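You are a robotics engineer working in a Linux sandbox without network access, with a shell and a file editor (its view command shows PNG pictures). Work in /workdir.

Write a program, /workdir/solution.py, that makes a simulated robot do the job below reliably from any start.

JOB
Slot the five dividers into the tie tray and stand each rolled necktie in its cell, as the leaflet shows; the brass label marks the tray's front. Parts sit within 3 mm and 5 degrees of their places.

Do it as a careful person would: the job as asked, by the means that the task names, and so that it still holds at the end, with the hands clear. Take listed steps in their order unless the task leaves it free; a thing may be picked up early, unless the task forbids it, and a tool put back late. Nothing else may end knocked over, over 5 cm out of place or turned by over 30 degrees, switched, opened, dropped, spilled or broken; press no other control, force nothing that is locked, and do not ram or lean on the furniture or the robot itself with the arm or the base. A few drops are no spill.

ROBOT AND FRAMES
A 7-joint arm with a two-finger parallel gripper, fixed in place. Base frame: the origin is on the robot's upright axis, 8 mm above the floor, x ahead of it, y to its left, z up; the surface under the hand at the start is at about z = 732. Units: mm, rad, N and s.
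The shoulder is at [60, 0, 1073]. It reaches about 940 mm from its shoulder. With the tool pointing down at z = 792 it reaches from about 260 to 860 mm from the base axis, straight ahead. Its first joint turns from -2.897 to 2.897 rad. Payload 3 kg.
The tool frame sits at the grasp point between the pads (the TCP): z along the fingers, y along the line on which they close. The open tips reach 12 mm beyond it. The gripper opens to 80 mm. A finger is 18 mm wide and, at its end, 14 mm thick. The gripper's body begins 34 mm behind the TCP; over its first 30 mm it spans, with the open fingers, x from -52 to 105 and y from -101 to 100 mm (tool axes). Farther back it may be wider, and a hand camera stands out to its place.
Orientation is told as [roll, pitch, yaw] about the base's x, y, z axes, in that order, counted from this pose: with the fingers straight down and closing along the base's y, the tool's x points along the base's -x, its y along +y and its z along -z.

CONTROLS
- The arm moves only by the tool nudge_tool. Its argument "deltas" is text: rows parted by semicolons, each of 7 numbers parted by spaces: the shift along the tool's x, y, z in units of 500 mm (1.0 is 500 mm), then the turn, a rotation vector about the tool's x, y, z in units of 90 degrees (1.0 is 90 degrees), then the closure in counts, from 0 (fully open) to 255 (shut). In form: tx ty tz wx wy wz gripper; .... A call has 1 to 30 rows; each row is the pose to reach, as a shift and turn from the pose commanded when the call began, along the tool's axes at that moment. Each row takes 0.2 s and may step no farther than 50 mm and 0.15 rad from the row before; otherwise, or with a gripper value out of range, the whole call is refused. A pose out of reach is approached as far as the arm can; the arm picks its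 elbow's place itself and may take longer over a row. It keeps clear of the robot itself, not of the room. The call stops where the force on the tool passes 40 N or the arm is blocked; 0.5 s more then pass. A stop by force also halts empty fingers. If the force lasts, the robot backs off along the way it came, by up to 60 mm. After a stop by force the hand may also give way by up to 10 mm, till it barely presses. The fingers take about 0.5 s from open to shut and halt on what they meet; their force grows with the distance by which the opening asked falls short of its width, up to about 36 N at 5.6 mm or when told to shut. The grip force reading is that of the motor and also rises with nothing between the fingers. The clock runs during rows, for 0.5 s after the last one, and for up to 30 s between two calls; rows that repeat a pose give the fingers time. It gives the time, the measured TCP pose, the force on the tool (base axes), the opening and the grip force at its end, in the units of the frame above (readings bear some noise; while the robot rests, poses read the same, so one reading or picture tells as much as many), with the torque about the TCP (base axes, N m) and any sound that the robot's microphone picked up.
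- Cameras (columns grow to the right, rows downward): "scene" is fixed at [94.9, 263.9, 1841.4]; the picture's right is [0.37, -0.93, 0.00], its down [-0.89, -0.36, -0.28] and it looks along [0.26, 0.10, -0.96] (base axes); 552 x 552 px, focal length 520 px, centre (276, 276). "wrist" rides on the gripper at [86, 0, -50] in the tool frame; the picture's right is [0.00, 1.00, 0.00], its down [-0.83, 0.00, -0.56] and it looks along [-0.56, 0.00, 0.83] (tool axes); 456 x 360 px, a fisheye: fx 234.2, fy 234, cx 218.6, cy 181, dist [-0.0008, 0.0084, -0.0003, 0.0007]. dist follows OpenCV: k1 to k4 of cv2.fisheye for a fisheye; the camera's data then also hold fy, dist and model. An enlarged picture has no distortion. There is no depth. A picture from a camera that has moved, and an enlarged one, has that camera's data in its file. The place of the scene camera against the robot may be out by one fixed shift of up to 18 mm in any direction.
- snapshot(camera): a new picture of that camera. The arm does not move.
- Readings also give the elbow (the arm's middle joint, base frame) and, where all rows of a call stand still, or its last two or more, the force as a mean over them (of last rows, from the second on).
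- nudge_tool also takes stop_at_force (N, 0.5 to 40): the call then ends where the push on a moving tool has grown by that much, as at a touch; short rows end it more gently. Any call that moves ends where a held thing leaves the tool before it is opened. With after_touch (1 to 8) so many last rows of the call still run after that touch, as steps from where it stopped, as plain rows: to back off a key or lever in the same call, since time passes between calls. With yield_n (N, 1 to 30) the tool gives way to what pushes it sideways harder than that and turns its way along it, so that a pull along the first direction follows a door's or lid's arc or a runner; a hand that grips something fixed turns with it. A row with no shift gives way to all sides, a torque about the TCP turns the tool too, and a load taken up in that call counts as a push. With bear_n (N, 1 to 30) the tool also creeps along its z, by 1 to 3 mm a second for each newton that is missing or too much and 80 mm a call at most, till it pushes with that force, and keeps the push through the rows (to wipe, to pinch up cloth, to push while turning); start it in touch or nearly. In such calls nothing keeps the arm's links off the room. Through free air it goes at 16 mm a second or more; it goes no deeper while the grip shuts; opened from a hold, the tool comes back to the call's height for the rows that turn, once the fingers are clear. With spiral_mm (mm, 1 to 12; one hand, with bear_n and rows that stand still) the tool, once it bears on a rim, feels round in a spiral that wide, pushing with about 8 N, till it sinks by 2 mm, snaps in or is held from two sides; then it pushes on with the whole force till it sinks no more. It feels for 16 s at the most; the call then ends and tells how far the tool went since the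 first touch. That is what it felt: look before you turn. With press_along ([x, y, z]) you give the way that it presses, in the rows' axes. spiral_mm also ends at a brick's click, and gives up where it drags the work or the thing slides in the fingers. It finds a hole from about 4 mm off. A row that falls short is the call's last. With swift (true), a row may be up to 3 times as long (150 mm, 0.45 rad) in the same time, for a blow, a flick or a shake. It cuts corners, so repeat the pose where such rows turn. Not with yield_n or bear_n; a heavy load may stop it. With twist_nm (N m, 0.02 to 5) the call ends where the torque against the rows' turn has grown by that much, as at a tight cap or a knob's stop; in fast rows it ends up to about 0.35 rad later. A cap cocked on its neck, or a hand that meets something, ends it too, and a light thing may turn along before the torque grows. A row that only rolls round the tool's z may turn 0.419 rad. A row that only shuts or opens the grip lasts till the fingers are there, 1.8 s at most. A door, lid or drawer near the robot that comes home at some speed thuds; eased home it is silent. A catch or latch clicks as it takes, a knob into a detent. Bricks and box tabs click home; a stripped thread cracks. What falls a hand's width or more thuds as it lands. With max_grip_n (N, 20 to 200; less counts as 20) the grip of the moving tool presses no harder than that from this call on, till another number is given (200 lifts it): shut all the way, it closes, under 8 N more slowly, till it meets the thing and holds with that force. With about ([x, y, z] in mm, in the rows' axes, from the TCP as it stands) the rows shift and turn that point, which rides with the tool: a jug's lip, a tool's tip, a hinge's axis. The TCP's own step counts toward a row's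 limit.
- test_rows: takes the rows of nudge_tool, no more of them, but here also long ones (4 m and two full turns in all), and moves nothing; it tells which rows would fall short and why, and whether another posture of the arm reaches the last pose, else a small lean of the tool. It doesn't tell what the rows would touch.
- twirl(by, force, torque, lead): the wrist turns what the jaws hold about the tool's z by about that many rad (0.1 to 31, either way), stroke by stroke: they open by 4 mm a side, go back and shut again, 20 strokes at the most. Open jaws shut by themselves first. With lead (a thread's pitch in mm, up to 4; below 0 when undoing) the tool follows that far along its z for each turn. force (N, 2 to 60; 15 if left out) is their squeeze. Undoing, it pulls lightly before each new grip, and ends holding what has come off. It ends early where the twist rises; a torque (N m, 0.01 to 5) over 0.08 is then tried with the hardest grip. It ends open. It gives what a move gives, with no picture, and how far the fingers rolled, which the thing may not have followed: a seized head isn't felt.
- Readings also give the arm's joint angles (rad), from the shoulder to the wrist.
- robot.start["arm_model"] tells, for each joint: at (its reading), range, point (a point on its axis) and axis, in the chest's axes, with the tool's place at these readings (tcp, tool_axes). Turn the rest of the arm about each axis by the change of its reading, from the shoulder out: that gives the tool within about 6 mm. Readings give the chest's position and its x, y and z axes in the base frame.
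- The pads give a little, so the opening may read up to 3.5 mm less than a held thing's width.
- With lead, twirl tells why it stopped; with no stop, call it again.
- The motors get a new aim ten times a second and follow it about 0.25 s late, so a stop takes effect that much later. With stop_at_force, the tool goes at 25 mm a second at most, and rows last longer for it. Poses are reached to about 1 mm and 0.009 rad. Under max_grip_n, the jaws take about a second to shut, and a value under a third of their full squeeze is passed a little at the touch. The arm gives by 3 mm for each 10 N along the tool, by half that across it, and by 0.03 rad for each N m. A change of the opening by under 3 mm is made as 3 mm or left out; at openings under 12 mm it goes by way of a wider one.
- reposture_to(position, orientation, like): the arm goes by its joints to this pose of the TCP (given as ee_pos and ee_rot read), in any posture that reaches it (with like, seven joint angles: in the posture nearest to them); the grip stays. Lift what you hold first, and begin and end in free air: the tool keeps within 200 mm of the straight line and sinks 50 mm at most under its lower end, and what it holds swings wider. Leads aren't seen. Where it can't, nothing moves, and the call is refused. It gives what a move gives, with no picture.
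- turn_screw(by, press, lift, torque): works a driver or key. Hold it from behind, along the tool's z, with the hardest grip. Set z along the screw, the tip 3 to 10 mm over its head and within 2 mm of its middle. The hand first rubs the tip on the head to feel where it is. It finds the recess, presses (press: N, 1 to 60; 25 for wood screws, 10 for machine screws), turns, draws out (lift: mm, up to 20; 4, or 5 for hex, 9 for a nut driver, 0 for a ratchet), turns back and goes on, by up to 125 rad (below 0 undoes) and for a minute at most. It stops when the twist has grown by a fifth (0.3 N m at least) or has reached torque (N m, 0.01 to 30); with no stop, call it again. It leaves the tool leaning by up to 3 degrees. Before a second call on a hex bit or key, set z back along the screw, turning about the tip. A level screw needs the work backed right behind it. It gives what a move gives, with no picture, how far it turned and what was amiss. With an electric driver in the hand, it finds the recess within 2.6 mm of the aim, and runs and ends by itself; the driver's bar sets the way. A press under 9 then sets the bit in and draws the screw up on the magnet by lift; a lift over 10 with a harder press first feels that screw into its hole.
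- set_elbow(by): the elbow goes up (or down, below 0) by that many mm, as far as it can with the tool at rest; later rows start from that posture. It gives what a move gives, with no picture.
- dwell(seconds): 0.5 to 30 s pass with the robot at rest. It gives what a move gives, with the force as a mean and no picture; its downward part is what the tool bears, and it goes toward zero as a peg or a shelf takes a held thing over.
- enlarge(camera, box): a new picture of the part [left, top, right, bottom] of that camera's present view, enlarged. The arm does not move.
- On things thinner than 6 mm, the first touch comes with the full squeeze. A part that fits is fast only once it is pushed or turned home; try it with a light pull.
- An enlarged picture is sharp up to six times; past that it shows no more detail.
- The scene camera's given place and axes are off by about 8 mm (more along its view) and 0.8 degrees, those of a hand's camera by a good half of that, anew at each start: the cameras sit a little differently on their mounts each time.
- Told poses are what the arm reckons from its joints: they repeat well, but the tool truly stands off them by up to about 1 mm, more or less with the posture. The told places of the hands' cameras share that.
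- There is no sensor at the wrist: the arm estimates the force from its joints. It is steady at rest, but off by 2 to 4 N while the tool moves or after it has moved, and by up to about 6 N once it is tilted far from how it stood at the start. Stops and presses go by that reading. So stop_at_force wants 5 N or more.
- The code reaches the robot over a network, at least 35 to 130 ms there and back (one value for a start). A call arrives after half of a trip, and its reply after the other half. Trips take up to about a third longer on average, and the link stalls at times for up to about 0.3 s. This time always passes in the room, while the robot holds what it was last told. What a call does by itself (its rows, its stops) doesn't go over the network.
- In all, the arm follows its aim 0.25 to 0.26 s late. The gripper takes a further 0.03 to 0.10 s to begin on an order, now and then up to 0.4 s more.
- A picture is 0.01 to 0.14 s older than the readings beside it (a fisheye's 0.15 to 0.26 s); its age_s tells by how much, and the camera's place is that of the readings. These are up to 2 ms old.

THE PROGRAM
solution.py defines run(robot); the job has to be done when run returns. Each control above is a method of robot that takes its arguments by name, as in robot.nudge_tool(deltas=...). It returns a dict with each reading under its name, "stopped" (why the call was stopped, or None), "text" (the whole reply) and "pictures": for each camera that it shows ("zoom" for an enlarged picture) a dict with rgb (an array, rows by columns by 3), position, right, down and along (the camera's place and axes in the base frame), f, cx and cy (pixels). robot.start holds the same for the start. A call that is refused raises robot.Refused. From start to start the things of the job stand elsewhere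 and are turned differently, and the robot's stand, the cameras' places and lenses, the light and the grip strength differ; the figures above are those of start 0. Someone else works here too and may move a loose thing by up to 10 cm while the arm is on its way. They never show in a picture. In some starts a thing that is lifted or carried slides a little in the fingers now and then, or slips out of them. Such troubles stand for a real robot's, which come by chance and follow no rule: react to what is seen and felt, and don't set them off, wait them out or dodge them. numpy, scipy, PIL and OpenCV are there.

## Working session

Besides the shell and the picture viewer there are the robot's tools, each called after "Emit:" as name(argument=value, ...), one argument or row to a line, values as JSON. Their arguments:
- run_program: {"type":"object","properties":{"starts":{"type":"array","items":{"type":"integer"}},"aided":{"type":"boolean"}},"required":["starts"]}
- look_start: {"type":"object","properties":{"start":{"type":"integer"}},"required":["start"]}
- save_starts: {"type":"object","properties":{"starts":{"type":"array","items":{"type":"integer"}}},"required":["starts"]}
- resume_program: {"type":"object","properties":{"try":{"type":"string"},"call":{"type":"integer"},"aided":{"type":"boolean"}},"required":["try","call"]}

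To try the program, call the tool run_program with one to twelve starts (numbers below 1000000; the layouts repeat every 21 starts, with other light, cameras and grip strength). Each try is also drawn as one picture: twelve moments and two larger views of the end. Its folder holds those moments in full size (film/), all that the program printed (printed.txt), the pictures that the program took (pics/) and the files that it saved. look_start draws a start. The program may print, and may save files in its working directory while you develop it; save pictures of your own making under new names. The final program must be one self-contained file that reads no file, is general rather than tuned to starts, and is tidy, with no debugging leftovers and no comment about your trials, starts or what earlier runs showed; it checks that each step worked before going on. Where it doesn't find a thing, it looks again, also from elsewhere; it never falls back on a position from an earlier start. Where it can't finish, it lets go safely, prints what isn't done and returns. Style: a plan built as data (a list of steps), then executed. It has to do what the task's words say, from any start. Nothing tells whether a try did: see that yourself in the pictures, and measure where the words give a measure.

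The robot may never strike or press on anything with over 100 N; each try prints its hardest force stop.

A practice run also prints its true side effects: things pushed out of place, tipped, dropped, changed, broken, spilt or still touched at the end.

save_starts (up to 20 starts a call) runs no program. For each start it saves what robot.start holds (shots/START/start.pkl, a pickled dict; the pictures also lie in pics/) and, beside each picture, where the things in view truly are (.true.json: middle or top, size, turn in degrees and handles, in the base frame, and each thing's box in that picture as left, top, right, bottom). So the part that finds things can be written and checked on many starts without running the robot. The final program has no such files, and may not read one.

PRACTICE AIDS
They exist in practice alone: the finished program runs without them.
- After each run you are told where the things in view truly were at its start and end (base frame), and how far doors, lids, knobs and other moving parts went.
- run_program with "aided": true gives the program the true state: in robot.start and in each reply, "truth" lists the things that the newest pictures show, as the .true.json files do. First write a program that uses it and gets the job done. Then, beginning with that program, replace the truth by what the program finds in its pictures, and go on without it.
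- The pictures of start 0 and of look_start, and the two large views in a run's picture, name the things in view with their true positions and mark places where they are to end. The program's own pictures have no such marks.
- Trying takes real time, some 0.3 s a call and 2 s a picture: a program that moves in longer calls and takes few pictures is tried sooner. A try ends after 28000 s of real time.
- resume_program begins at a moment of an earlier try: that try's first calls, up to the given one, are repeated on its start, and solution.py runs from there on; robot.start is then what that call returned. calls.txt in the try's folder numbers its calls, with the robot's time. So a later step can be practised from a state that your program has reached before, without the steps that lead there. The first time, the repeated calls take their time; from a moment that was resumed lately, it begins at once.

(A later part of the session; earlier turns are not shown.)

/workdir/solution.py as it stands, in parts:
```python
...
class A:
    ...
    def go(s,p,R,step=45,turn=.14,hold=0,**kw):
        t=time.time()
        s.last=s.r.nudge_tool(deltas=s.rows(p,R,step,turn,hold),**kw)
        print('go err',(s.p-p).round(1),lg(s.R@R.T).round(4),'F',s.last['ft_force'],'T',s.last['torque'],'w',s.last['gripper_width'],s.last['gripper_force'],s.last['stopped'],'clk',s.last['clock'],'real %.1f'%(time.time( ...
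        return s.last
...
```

View /workdir/tmp/a.png

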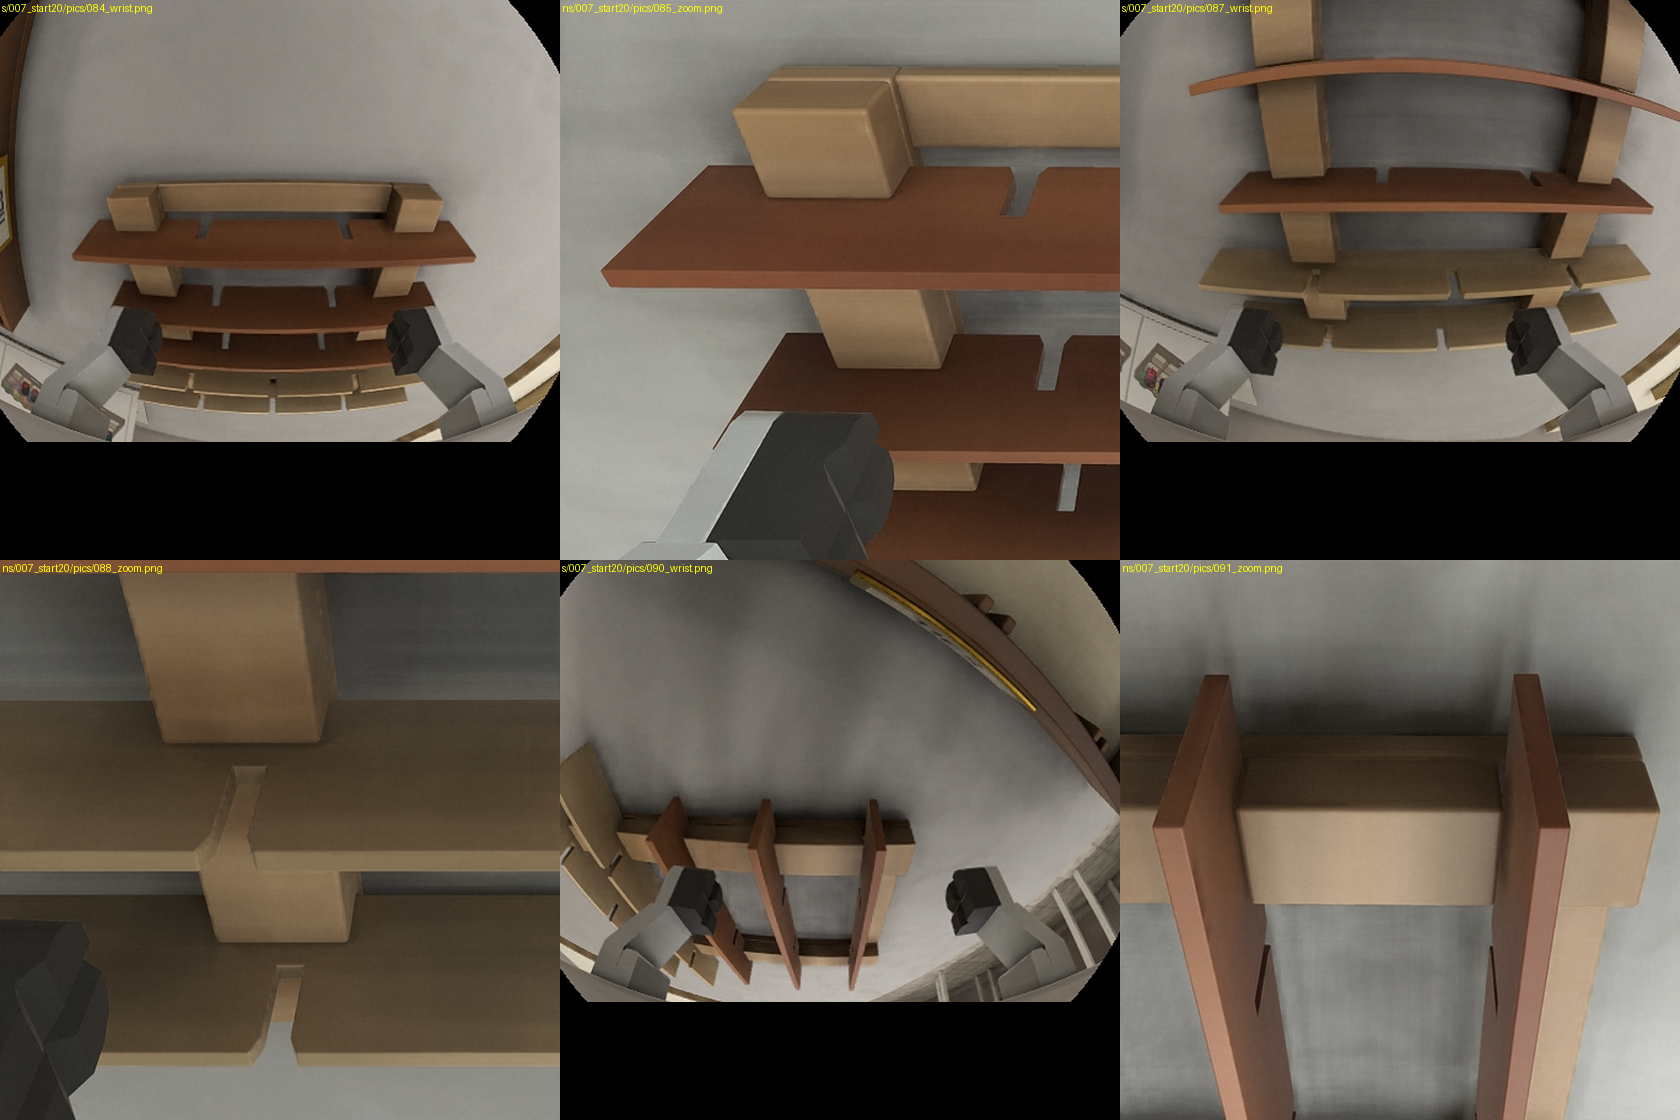

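```bash
cd /workdir
cat > dev/p1_geometry.py <<'E'
import itertools

import cv2
import numpy as np
from scipy import ndimage, optimize, spatial
from scipy.spatial.transform import Rotation


class Trouble(Exception):
    """A step did not work out."""


# ---------------------------------------------------------------- geometry (poses are 4 x 4, mm)

def shift(x=0.0, y=0.0, z=0.0):
    pose = np.eye(4)
    pose[:3, 3] = x, y, z
    return pose


def turn(x=0.0, y=0.0, z=0.0):
    pose = np.eye(4)
    pose[:3, :3] = cv2.Rodrigues(np.array([x, y, z], float))[0]
    return pose


def step_pose(step):
    return shift(*step[:3]) @ turn(*step[3:])


def pose_step(pose):
    return np.r_[pose[:3, 3], Rotation.from_matrix(pose[:3, :3]).as_rotvec()]


def inv(pose):
    return np.linalg.inv(pose)


def apply(pose, points):
    return np.asarray(points, float) @ pose[:3, :3].T + pose[:3, 3]


def yaw_of(pose):
    return np.arctan2(pose[1, 0], pose[0, 0])


def wrap(angle):
    return (angle + np.pi) % (2 * np.pi) - np.pi


def norm(vectors):
    return np.linalg.norm(vectors, axis=-1)


def unit(vectors):
    return vectors / np.maximum(norm(vectors), 1e-9)[..., None]


class Box:
    """A block between two corners of a frame."""

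    def __init__(self, low, high, frame=np.eye(4)):
        self.half = np.abs(np.subtract(high, low)) / 2
        self.pose = frame @ shift(*np.add(low, high) / 2)

    def at(self, frame):
        return type(self)(-self.half, self.half, frame @ self.pose)

    def distance(self, points):
        gap = np.abs(apply(inv(self.pose), points)) - self.half
        return norm(np.maximum(gap, 0)) + np.minimum(gap.max(-1), 0)

    def hides(self, eye, points, margin):
        back = inv(self.pose)
        start = apply(back, eye)
        ray = apply(back, points) - start + 1e-9
        one, other = (-self.half - margin - start) / ray, (self.half + margin - start) / ray
        enter, leave = np.minimum(one, other).max(-1), np.maximum(one, other).min(-1)
        return (enter < leave) & (enter < 1) & (leave > 0)

    def skin(self, spacing):
        axes = [np.linspace(-h, h, int(np.ceil(2 * h / spacing)) + 1) for h in self.half]
        grid = np.stack(np.meshgrid(*axes), -1).reshape(-1, 3)
        return apply(self.pose, grid[(np.abs(grid) > self.half - 1e-6).any(1)])


class Drum(Box):
    """The cylinder about z that fills a block."""

    def distance(self, points):
        local = apply(inv(self.pose), points)
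        gap = np.stack([norm(local[..., :2]), np.abs(local[..., 2])], -1) - self.half[1:]
        return norm(np.maximum(gap, 0)) + np.minimum(gap.max(-1), 0)


E
cat > dev/p3_arm.py <<'E'
# ---------------------------------------------------------------- the arm and its cameras

SHOULDER = np.array([60.0, 0.0, 1073.0])
DOWN = np.diag([-1.0, 1.0, -1.0, 1.0])      # fingers down, closing along y
SPIN_MIDDLE, SPIN_RANGE = 0.87, 2.5         # the hand's turn against the arm's direction
FULL_OPEN = 80.0


def bearing(point):
    return np.arctan2(point[1] - SHOULDER[1], point[0] - SHOULDER[0])


def to_polar(pose):
    """Bearing, radius, height, lean (two numbers) and spin of a tool pose, seen from the shoulder."""
    angle = bearing(pose[:3, 3])
    local = turn(z=-angle) @ pose @ DOWN
    lean = unit(np.cross([0, 0, 1], local[:3, 2])) * np.arccos(np.clip(local[2, 2], -1, 1))
    spin = SPIN_MIDDLE + wrap(yaw_of(turn(*-lean) @ local) - SPIN_MIDDLE)
    return np.array([angle, norm(pose[:2, 3] - SHOULDER[:2]), pose[2, 3], lean[0], lean[1], spin])


def from_polar(angle, radius, height, lean_x=0.0, lean_y=0.0, spin=0.0):
    return (shift(*SHOULDER[:2]) @ turn(z=angle) @ shift(radius, 0, height)
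            @ turn(lean_x, lean_y) @ turn(z=spin) @ DOWN)


def reach_left(pose):
    """How much farther the wrist could be from the shoulder."""
    offset = pose[:3, 3] - SHOULDER
    along = offset @ pose[:3, 2]
    return 719.0 - np.hypot(along - 207.0, np.sqrt(offset @ offset - along ** 2) - 88.0)


def told_pose(picture):
    pose = shift(*picture["position"])
    axes = np.column_stack([picture["right"], picture["down"], picture["along"]])
    pose[:3, :3] = Rotation.from_matrix(axes).as_matrix()
    return pose


class View:
    """An undistorted picture with the place it was taken from."""

    def __init__(self, picture, correction, tool=None, blinds=()):
        self.rgb = np.asarray(picture["rgb"], np.float32)
        self.told = told_pose(picture)
        self.pose = self.told @ correction
        self.f = picture["f"]
        self.centre = np.array([picture["cx"], picture["cy"]]) - 0.5
        self.tool = tool
        self.blinds = list(blinds)

    @property
    def eye(self):
        return self.pose[:3, 3]

    def project(self, points):
        local = (points - self.eye) @ self.pose[:3, :3]
        return self.f * local[..., :2] / np.maximum(local[..., 2:], 1e-3) + self.centre

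    def inside(self, pixels, border=2):
        return ((pixels > border) & (pixels < len(self.rgb) - 1 - border)).all(-1)

    def sample(self, pixels, image=None):
        grid = np.clip(pixels, -1e4, 1e4).astype(np.float32)
        return cv2.remap(self.rgb if image is None else image, grid[..., 0], grid[..., 1],
                         cv2.INTER_LINEAR, borderMode=cv2.BORDER_REPLICATE)

    def on_level(self, pixels, height):
        flat = (np.asarray(pixels, float) - self.centre) / self.f
        rays = np.concatenate([flat, np.ones_like(flat[..., :1])], -1) @ self.pose[:3, :3].T
        return self.eye + rays * ((height - self.eye[2]) / np.minimum(rays[..., 2:], -0.2))

    def flatten(self, frame, half, cell):
        """The picture laid on the xy plane of a frame: colours, where they are valid, and the points."""
        axis = np.arange(-round(half / cell), round(half / cell) + 1) * cell
        x, y = np.meshgrid(axis, axis)
        points = apply(frame, np.stack([x, y, 0 * x], -1))
        pixels = self.project(points)
        shrink = cell * self.f / norm(frame[:3, 3] - self.eye)
        image = cv2.GaussianBlur(self.rgb, (0, 0), 0.4 * shrink) if shrink > 1.3 else self.rgb
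        return self.sample(pixels, image), self.inside(pixels, 0), points


class Arm:
    """Moves the tool through poses of the base frame and takes pictures."""

    def __init__(self, robot):
        self.robot = robot
        self.reading = robot.start
        self.lenses = robot.start["pictures"]
        self.aim = self.pose
        self.aim_readings = 3
        self.opening = FULL_OPEN
        self.mount = inv(self.pose) @ told_pose(self.lenses["wrist"])
        self.correction = {"scene": np.eye(4), "wrist": np.eye(4)}

    @property
    def pose(self):
        pose = shift(*self.reading["ee_pos"])
        pose[:3, :3] = Rotation.from_euler("xyz", self.reading["ee_rot"]).as_matrix()
        return pose @ DOWN

    @property
    def width(self):
        return self.reading["gripper_width"]

    def rows(self, poses):
        closure = round(255 * (1 - self.opening / FULL_OPEN))
        steps = [pose_step(inv(self.aim) @ pose) / np.repeat([500, np.pi / 2], 3) for pose in poses]
        return "; ".join(" ".join(f"{v:.7f}" for v in step) + f" {closure}" for step in steps)

    def send(self, poses, free=True, **options):
        """Runs one row per pose; returns why the arm stopped early, or None."""
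        for first in range(0, len(poses), 30):
            part = poses[first:first + 30]
            self.reading = self.robot.nudge_tool(deltas=self.rows(part), **options)
            if self.reading["stopped"]:
                self.aim, self.aim_readings = self.pose, 0
                return self.reading["stopped"]
            self.aim = part[-1]
        if free:
            # Rows count from the commanded pose, which is not told: average it from the readings.
            self.aim_readings = min(self.aim_readings + 1, 12)
            self.aim = self.aim @ step_pose(pose_step(inv(self.aim) @ self.pose) / self.aim_readings)
        return None

    def line(self, *goals, pace=25.0, **options):
        """Straight moves from goal to goal, at pace mm a row."""
        poses, here = [], self.aim
        for goal in goals:
            step = pose_step(inv(here) @ goal)
            count = int(max(norm(step[:3]) / pace, norm(step[3:]) / min(0.12, 0.03 * pace))) + 1
            poses += [here @ step_pose(step * (i + 1) / count) for i in range(count)]
            here = goal
        return self.send(poses, **options)

    def arc(self, goal):
        """Poses that lead round the shoulder to the goal, starting and ending gently."""
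        start, end = to_polar(self.aim), to_polar(goal)
        change = np.abs(end - start)
        length = norm([change[0] * max(start[1], end[1]), change[1], change[2]])
        angle = abs((end - start)[[0, 5]].sum()) + norm(change[3:5]) + change[0] * max(norm(start[3:5]), norm(end[3:5]))
        count = int(max(length / 42, angle / 0.135)) + 3
        speed = np.minimum(np.minimum(np.arange(count), np.arange(count)[::-1]) + 1, 3)
        return [from_polar(*(start + share * (end - start))) for share in np.cumsum(speed) / speed.sum()]

    def swing(self, goal):
        stopped = self.send(self.arc(goal))
        if stopped:
            raise Trouble(f"the arm was stopped on its way ({stopped})")

    def jaws(self, opening):
        self.opening = opening
        self.send([self.aim] * 3, free=False)

    def enlarge(self, camera, low, high):
        size = np.array(self.lenses[camera]["rgb"].shape[1::-1])
        low = np.clip(np.floor(low), 0, size - 8)
        high = np.clip(np.ceil(high), low + 8, size)
        picture = self.robot.enlarge(camera=camera, box=[int(v) for v in (*low, *high)])["pictures"]["zoom"]
        if camera == "scene":
            return View(picture, self.correction[camera])
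        tool = told_pose(picture) @ inv(self.mount)
        return View(picture, self.correction[camera], tool, [box.at(tool) for box in hand_boxes(self.width)[:-1]])

    def look(self, camera, points):
        """An enlarged picture that covers the points."""
        lens = self.lenses[camera]
        place = told_pose(lens) if camera == "scene" else self.pose @ self.mount
        local = apply(inv(place @ self.correction[camera]), points)
        if camera == "scene":
            flat = local[:, :2] / local[:, 2:]
        else:
            flat = unit(local[:, :2]) * np.arctan2(norm(local[:, :2]), local[:, 2])[:, None]
        pixels = flat * lens["f"] + [lens["cx"], lens["cy"]]
        return self.enlarge(camera, pixels.min(0), pixels.max(0))


def hand_boxes(opening):
    """Finger tips, finger roots, body, the block on its back and, last, the camera (tool frame)."""
    gap = opening / 2
    boxes = [Box((-9.5, side * gap, -12), (9.5, side * (gap + 15), 12)) for side in (-1, 1)]
    boxes += [Box((-11, side * gap, -36), (11, side * (gap + 27), -12)) for side in (-1, 1)]
    return boxes + [Box((-24, -102, -130), (24, 102, -34)), Box((-52, -20, -100), (-24, 20, -55)),
                    Box((65, -20, -110), (107, 20, -32))]


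E
cat > dev/collect.py <<'E'
import pickle, time
def run(robot):
    arm=Arm(robot); T=robot.start['truth']; out={'truth':T,'views':{}, 'mount':arm.mount}
    def keep(k,v):
        out['views'].setdefault(k,[]).append(dict(rgb=v.rgb.astype(np.uint8),position=v.told[:3,3],right=v.told[:3,0],down=v.told[:3,1],along=v.told[:3,2],f=v.f,cx=v.centre[0]+.5,cy=v.centre[1]+.5,tool=v.tool,width=arm.width))
    def go(g):
        st=arm.send(arm.arc(g),free=False)
        e=pose_step(inv(g)@arm.pose)
        print('@',e[:3].round(1),(e[3:]*1000).round(1),st,'spin',to_polar(g)[5].round(2),arm.reading['joint angles'])
    sc=arm.lenses['scene']; mid=sc['position']+sc['along']*(740-sc['position'][2])/sc['along'][2]
    c=np.array(T[0]['centre']); az=bearing(c); z=c[2]-19
    print('look az',bearing(mid),az, mid)
    go(from_polar(bearing(mid)-1.6,400,1050))
    keep('full',arm.enlarge('scene',[0,0],[552,552]))
    for y in np.linspace(0,552-168,4):
        for x in np.linspace(0,552-168,4):
            keep('tiles',arm.enlarge('scene',[x,y],[x+168,y+168]))
    tray=shift(c[0],c[1],z)@turn(z=np.radians(T[0]['yaw']))
    pts=Box((-160,-125,0),(160,125,38),tray).skin(60)
    keep('trayscene',arm.look('scene',pts))
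    go(from_polar(az,430,1050))
    for spin,lean,h in ((-1.4,.25,270),(0,0,230),(0,.55,300),(1.5,.3,270),(3.0,.6,300),(3.0,.15,260)):
        R=turn(z=az+spin)@turn(y=lean)@DOWN
        d=(R@np.array([-np.sin(.45),0,np.cos(.45),0]))[:3]
        eye=c+[0,0,19]+d*h/d[2]
        g=shift(*(eye-R[:3,:3]@arm.mount[:3,3]))@R
        if spin>2: g=shift(*(-40*np.array([np.cos(az),np.sin(az),-1])))@g
        go(g); robot.dwell(seconds=.5); keep('tray',arm.look('wrist',pts))
    dv=[t for t in T if 'divider' in t['name']]; rc=np.mean([t['centre'] for t in dv],0)
    r=norm(rc[:2]-SHOULDER[:2])
    go(from_polar(bearing(rc),min(r-20,740),z+300,0,.2))
    keep('rack',arm.look('wrist',Box((-170,-170,0),(170,170,1),shift(*rc)).skin(100)))
    y=np.radians(dv[0]['yaw']); 
    if abs(wrap(y-bearing(rc)))>np.pi/2: y+=np.pi
    go(shift(*rc)@turn(z=y)@shift(-40,0,170)@DOWN)
    keep('rack',arm.look('wrist',Box((-150,-125,0),(150,125,1),shift(*rc)@turn(z=y)).skin(100)))
    go(from_polar(bearing(rc),500,z+300))
    ties=[t for t in T if 'neck' in t['name']]
    ties=sorted(ties,key=lambda t:norm(np.array(t['centre'][:2])-SHOULDER[:2]))[:6]
    out['ties']=ties
    for t in ties:
        p=np.array(t['centre'])+[0,0,30]
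        go(from_polar(bearing(p),norm(p[:2]-SHOULDER[:2])+30,p[2]+100))
        keep('tie',arm.look('wrist',Box((-40,-40,0),(40,40,1),shift(*p)@turn(z=bearing(p))).skin(100)))
    pickle.dump(out,open('data.pkl','wb'))
E
cat dev/p1_geometry.py dev/p3_arm.py dev/collect.py > solution.py
```

```text
(no output)
```

Emit:
run_program(
  starts=[105,106],
  aided=true,
)

```text
start 105: the program ran to its end; ended at 61 s after 55 calls; force stops 0; side effects: none; picture: runs/008_start105/film.png
truly, at the start (base frame, mm): tie tray middle [449.0, 371.0, 766.0], turned -54.0 degrees; long divider middle [248.0, 684.0, 769.0], turned -39.0 degrees; long divider middle [277.0, 722.0, 769.0], turned -39.0 degrees; short divider middle [158.0, 571.0, 769.0], turned -39.0 degrees; short divider middle [188.0, 609.0, 769.0], turned -39.0 degrees; short divider middle [218.0, 647.0, 769.0], turned -39.0 degrees; rolled necktie middle [671.0, -14.0, 777.0], turned -22.0 degrees; rolled necktie middle [784.0, 22.0, 777.0], turned 18.0 degrees; rolled necktie middle [676.0, 375.0, 777.0], turned 8.0 degrees; rolled necktie middle [326.0, 261.0, 777.0], turned 137.0 degrees; rolled necktie middle [685.0, 191.0, 777.0], turned 21.0 degrees; rolled necktie middle [481.0, 149.0, 777.0], turned 39.0 degrees; rolled necktie middle [581.0, 189.0, 777.0], turned -131.0 degrees; rolled necktie middle [754.0, 278.0, 777.0], turned -137.0 degrees; rolled necktie middle [800.0, 216.0, 777.0], turned -70.0 degrees; rolled necktie middle [539.0, 94.0, 777.0], turned 18.0 degrees
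truly, at the end (base frame, mm): tie tray middle [449.0, 371.0, 766.0], turned -54.0 degrees; long divider middle [248.0, 684.0, 769.0], turned -39.0 degrees; long divider middle [277.0, 722.0, 769.0], turned -39.0 degrees; short divider middle [158.0, 571.0, 769.0], turned -39.0 degrees; short divider middle [188.0, 609.0, 769.0], turned -39.0 degrees; short divider middle [218.0, 647.0, 769.0], turned -39.0 degrees; rolled necktie middle [671.0, -14.0, 777.0], turned -22.0 degrees; rolled necktie middle [784.0, 22.0, 777.0], turned 18.0 degrees; rolled necktie middle [676.0, 375.0, 777.0], turned 8.0 degrees; rolled necktie middle [326.0, 261.0, 777.0], turned 137.0 degrees; rolled necktie middle [685.0, 191.0, 777.0], turned 21.0 degrees; rolled necktie middle [481.0, 149.0, 777.0], turned 39.0 degrees; rolled necktie middle [581.0, 189.0, 777.0], turned -131.0 degrees; rolled necktie middle [754.0, 278.0, 777.0], turned -137.0 degrees; rolled necktie middle [800.0, 216.0, 777.0], turned -70.0 degrees; rolled necktie middle [539.0, 94.0, 777.0], turned 18.0 degrees
look az 0.8739748604637417 0.7617183798693727 [388.81938442 392.91604301 740.        ]
@ [-0.1 -0.4  0.4] [-0. -4. -3.] None spin -0.0 [-0.499, -0.438, -0.218, 2.571, -0.11, 1.0, 0.086]
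@ [-0.2 -0.3  0.5] [2.  0.  0.7] None spin -0.0 [0.333, -0.358, 0.41, 2.478, 0.164, 1.0, -0.131]
@ [-0.8 -0.   0.4] [-4.7  2.   2.6] None spin -1.37 [0.222, 0.124, 0.456, 2.152, 0.232, 0.953, 1.175]
@ [ 0.3 -0.7  0. ] [ 2.  -2.   0.7] None spin -0.0 [0.239, 0.033, 0.522, 2.325, -0.026, 0.787, 0.019]
@ [-0.3 -0.2  0.1] [-1.  -6.   4.9] None spin -0.0 [0.424, 0.707, 0.496, 1.257, -0.246, 1.796, 0.161]
@ [0.1 0.2 0.8] [ 4.1  4.  -0.3] None spin 1.45 [0.159, 0.155, 0.747, 2.154, -0.485, 0.995, -1.066]
@ [-0.1 -0.2 -0.2] [ 1.6 -2.  -5.3] None spin 2.97 [0.628, -0.581, 0.201, 2.953, -0.035, 0.173, -2.904]
@ [-0.4  0.4  0.2] [-0.3 -3.  -4.4] None spin 3.0 [0.641, -0.147, 0.122, 2.405, -0.007, 0.737, -2.998]
@ [-0.2 -0.3  1.5] [ 1.3 -1.   3.4] None spin -0.0 [1.107, 0.463, 0.283, 1.475, -0.119, 1.421, 0.075]
@ [-0.   0.3  0.1] [-2.  -2.  -0.1] None spin 1.19 [0.89, 0.485, 0.431, 1.798, -0.246, 0.913, -1.033]
@ [ 0.9 -0.3  0.6] [-3.  -2.  -0.6] None spin -0.0 [0.897, -0.129, 0.422, 2.272, 0.066, 0.986, -0.052]
@ [ 0.5 -0.6  0.6] [-3.   2.  -6.1] None spin 0.0 [0.607, -0.126, 0.173, 2.712, 0.049, 0.555, -0.042]
@ [ 0.1 -0.6  0.3] [-4.   2.  -3.8] None spin -0.0 [0.367, 0.065, -0.028, 2.473, 0.009, 0.606, -0.014]
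@ [-0.4 -0.4 -0.5] [-4.   2.  -2.2] None spin -0.0 [0.286, 0.166, -0.094, 2.328, 0.033, 0.649, -0.026]
@ [0.1 0.5 0.2] [ 2. -0. -1.] None spin -0.0 [0.408, 0.326, -0.061, 2.089, 0.028, 0.728, -0.019]
@ [-0.5 -0.2 -0.3] [-2.  -2.   0.1] None spin -0.0 [0.15, 0.478, -0.188, 1.854, 0.122, 0.819, -0.079]
@ [ 0.2 -0.2 -0.2] [7.  3.  1.6] None spin -0.0 [0.347, 0.592, -0.059, 1.653, 0.035, 0.901, -0.017]

start 106: the program ran to its end; ended at 62 s after 55 calls; force stops 0; side effects: none; picture: runs/008_start106/film.png
truly, at the start (base frame, mm): tie tray middle [421.0, 576.0, 752.0], turned -37.0 degrees; long divider middle [130.0, 700.0, 755.0], turned -35.0 degrees; long divider middle [158.0, 739.0, 755.0], turned -35.0 degrees; short divider middle [47.0, 582.0, 755.0], turned -35.0 degrees; short divider middle [75.0, 622.0, 755.0], turned -35.0 degrees; short divider middle [103.0, 661.0, 755.0], turned -35.0 degrees; rolled necktie middle [606.0, 189.0, 763.0], turned 45.0 degrees; rolled necktie middle [716.0, 219.0, 763.0], turned 30.0 degrees; rolled necktie middle [591.0, 456.0, 763.0], turned -110.0 degrees; rolled necktie middle [660.0, 110.0, 763.0], turned -153.0 degrees; rolled necktie middle [808.0, 425.0, 763.0], turned -41.0 degrees; rolled necktie middle [764.0, 360.0, 763.0], turned -151.0 degrees; rolled necktie middle [498.0, 353.0, 763.0], turned 62.0 degrees; rolled necktie middle [706.0, 538.0, 763.0], turned -153.0 degrees; rolled necktie middle [488.0, 190.0, 763.0], turned -69.0 degrees; rolled necktie middle [567.0, 284.0, 763.0], turned 17.0 degrees
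truly, at the end (base frame, mm): tie tray middle [421.0, 576.0, 752.0], turned -37.0 degrees; long divider middle [130.0, 700.0, 755.0], turned -35.0 degrees; long divider middle [158.0, 739.0, 755.0], turned -35.0 degrees; short divider middle [47.0, 582.0, 755.0], turned -35.0 degrees; short divider middle [75.0, 622.0, 755.0], turned -35.0 degrees; short divider middle [103.0, 661.0, 755.0], turned -35.0 degrees; rolled necktie middle [606.0, 189.0, 763.0], turned 45.0 degrees; rolled necktie middle [716.0, 219.0, 763.0], turned 30.0 degrees; rolled necktie middle [591.0, 456.0, 763.0], turned -110.0 degrees; rolled necktie middle [660.0, 110.0, 763.0], turned -153.0 degrees; rolled necktie middle [808.0, 425.0, 763.0], turned -41.0 degrees; rolled necktie middle [764.0, 360.0, 763.0], turned -151.0 degrees; rolled necktie middle [498.0, 353.0, 763.0], turned 62.0 degrees; rolled necktie middle [706.0, 538.0, 763.0], turned -153.0 degrees; rolled necktie middle [567.0, 284.0, 763.0], turned 17.0 degrees; rolled necktie middle [325.0, 433.0, 763.0], turned 6.0 degrees
look az 0.8199323432586381 1.0109495460139082 [366.34896355 328.27385888 740.        ]
@ [ 1.  -0.4  0.2] [-5.   0.  -2.1] None spin -0.0 [-0.164, -0.515, -0.586, 2.56, -0.316, 1.044, 0.253]
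@ [-0.1  1.1  0.3] [ 0.  -2.   3.9] None spin -0.0 [0.848, -0.333, 0.159, 2.482, 0.063, 0.99, -0.045]
@ [ 0.4  0.4 -0.3] [ 2. -0. -0.] None spin -1.38 [0.866, 0.546, 0.08, 1.55, 0.222, 1.121, 1.22]
@ [-0.2  0.5 -0.5] [ 0.  -2.   1.9] None spin -0.0 [0.803, 0.452, 0.236, 1.773, -0.127, 0.93, 0.084]
@ [25.5  0.9 30.2] [   0.3 -201.     3.8] None spin -0.0 [0.948, 1.094, 0.192, 0.565, -0.157, 1.84, 0.045]
@ [-6.5 32.6 25.9] [184.6 -18.   60.6] None spin 1.46 [0.785, 0.422, 0.347, 1.901, -0.648, 0.803, -0.934]
@ [-62.7   5.3  21.3] [ 22.4 199.5  20.1] None spin 2.98 [0.613, 0.014, 0.332, 2.374, -2.487, 0.058, -0.583]
@ [-43.8   5.3  28.7] [ 33.2 196.1   3.1] None spin 3.0 [0.457, 0.195, 0.543, 2.243, -0.272, 0.394, -2.801]
@ [26.6 20.9 56.8] [  94.8 -174.5   16.8] None spin -0.0 [1.201, 0.3, 0.391, 1.927, -0.25, 0.984, 0.222]
@ [ 0.4 21.8 45.4] [199.  -11.    0.8] None spin 1.08 [1.045, 0.469, 0.431, 2.054, -0.55, 0.534, -0.653]
@ [35.6 20.1 75.6] [  95.3 -180.1    4.1] None spin -0.0 [1.086, -0.148, 0.49, 2.606, -0.08, 0.496, 0.141]
@ [10.6 -6.4 77.9] [-116.1 -166.3   -1.9] None spin -0.0 [0.333, 0.318, 0.108, 2.508, 0.483, 0.171, -0.459]
@ [15.  -4.  49.2] [ -64.  -190.2    2.1] None spin -0.0 [0.668, 0.403, 0.009, 2.248, 0.199, 0.305, -0.183]
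@ [10.7 -8.3 66.2] [-129.1 -155.3   -1.9] None spin -0.0 [0.356, 0.489, -0.033, 2.135, 0.387, 0.389, -0.356]
@ [12.9 -6.5 53.8] [ -93.1 -175.2   -0.6] None spin -0.0 [0.52, 0.459, -0.016, 2.155, 0.283, 0.367, -0.26]
@ [ 8.3 -9.4 75.1] [-149.1 -133.5    0.3] None spin -0.0 [0.215, 0.586, -0.054, 1.979, 0.4, 0.478, -0.358]
@ [12.5 -9.3 50.5] [-126.3 -148.2   -3.2] None spin -0.0 [0.367, 0.719, -0.082, 1.665, 0.312, 0.635, -0.258]
```

```bash
cd /workdir; ls runs/008_start105; python3 - <<'E'
import re
s=open('dev/p3_arm.py').read()
s=s.replace('''            if self.reading["stopped"]:
                self.aim, self.aim_readings = self.pose, 0
                return self.reading["stopped"]
''','''            miss = pose_step(inv(part[-1]) @ self.pose)
            short = "short" in self.reading["text"] or norm(miss[:3]) > 8 or norm(miss[3:]) > 0.06
            if self.reading["stopped"] or short:
                self.aim, self.aim_readings = self.pose, 0
                return self.reading["stopped"] or "it fell short"
''')
open('dev/p3_arm.py','w').write(s)
s=open('dev/collect.py').read()
s=s.replace("print('@',","if st: print(st,arm.reading['text'][:300])\n        log('@',").replace("print('look az'","log('look az'")
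s=s.replace("def run(robot):","def log(*a): print(*a,file=open('log.txt','a'))\ndef run(robot):")
s=s.replace("        go(g); robot","        while reach_left(g)<25: g=shift(*(-10*np.array([np.cos(az),np.sin(az),.3])))@g\n        go(g); robot")
s=s.replace("min(r-20,740)","min(r-20,700)").replace("go(shift(*rc)@turn(z=y)@shift(-40,0,170)@DOWN)","go(shift(*rc)@turn(z=y)@shift(-50,0,170)@DOWN)")
s=s.replace("norm(p[:2]-SHOULDER[:2])+30,","min(785,norm(p[:2]-SHOULDER[:2])+30),").replace("[:6]\n","[::2]\n")
open('dev/collect.py','w').write(s)
E
cat dev/p1_geometry.py dev/p3_arm.py dev/collect.py > solution.py
```

```text
calls.txt
data.pkl
film
film.png
pics
printed.txt
solution.py
```

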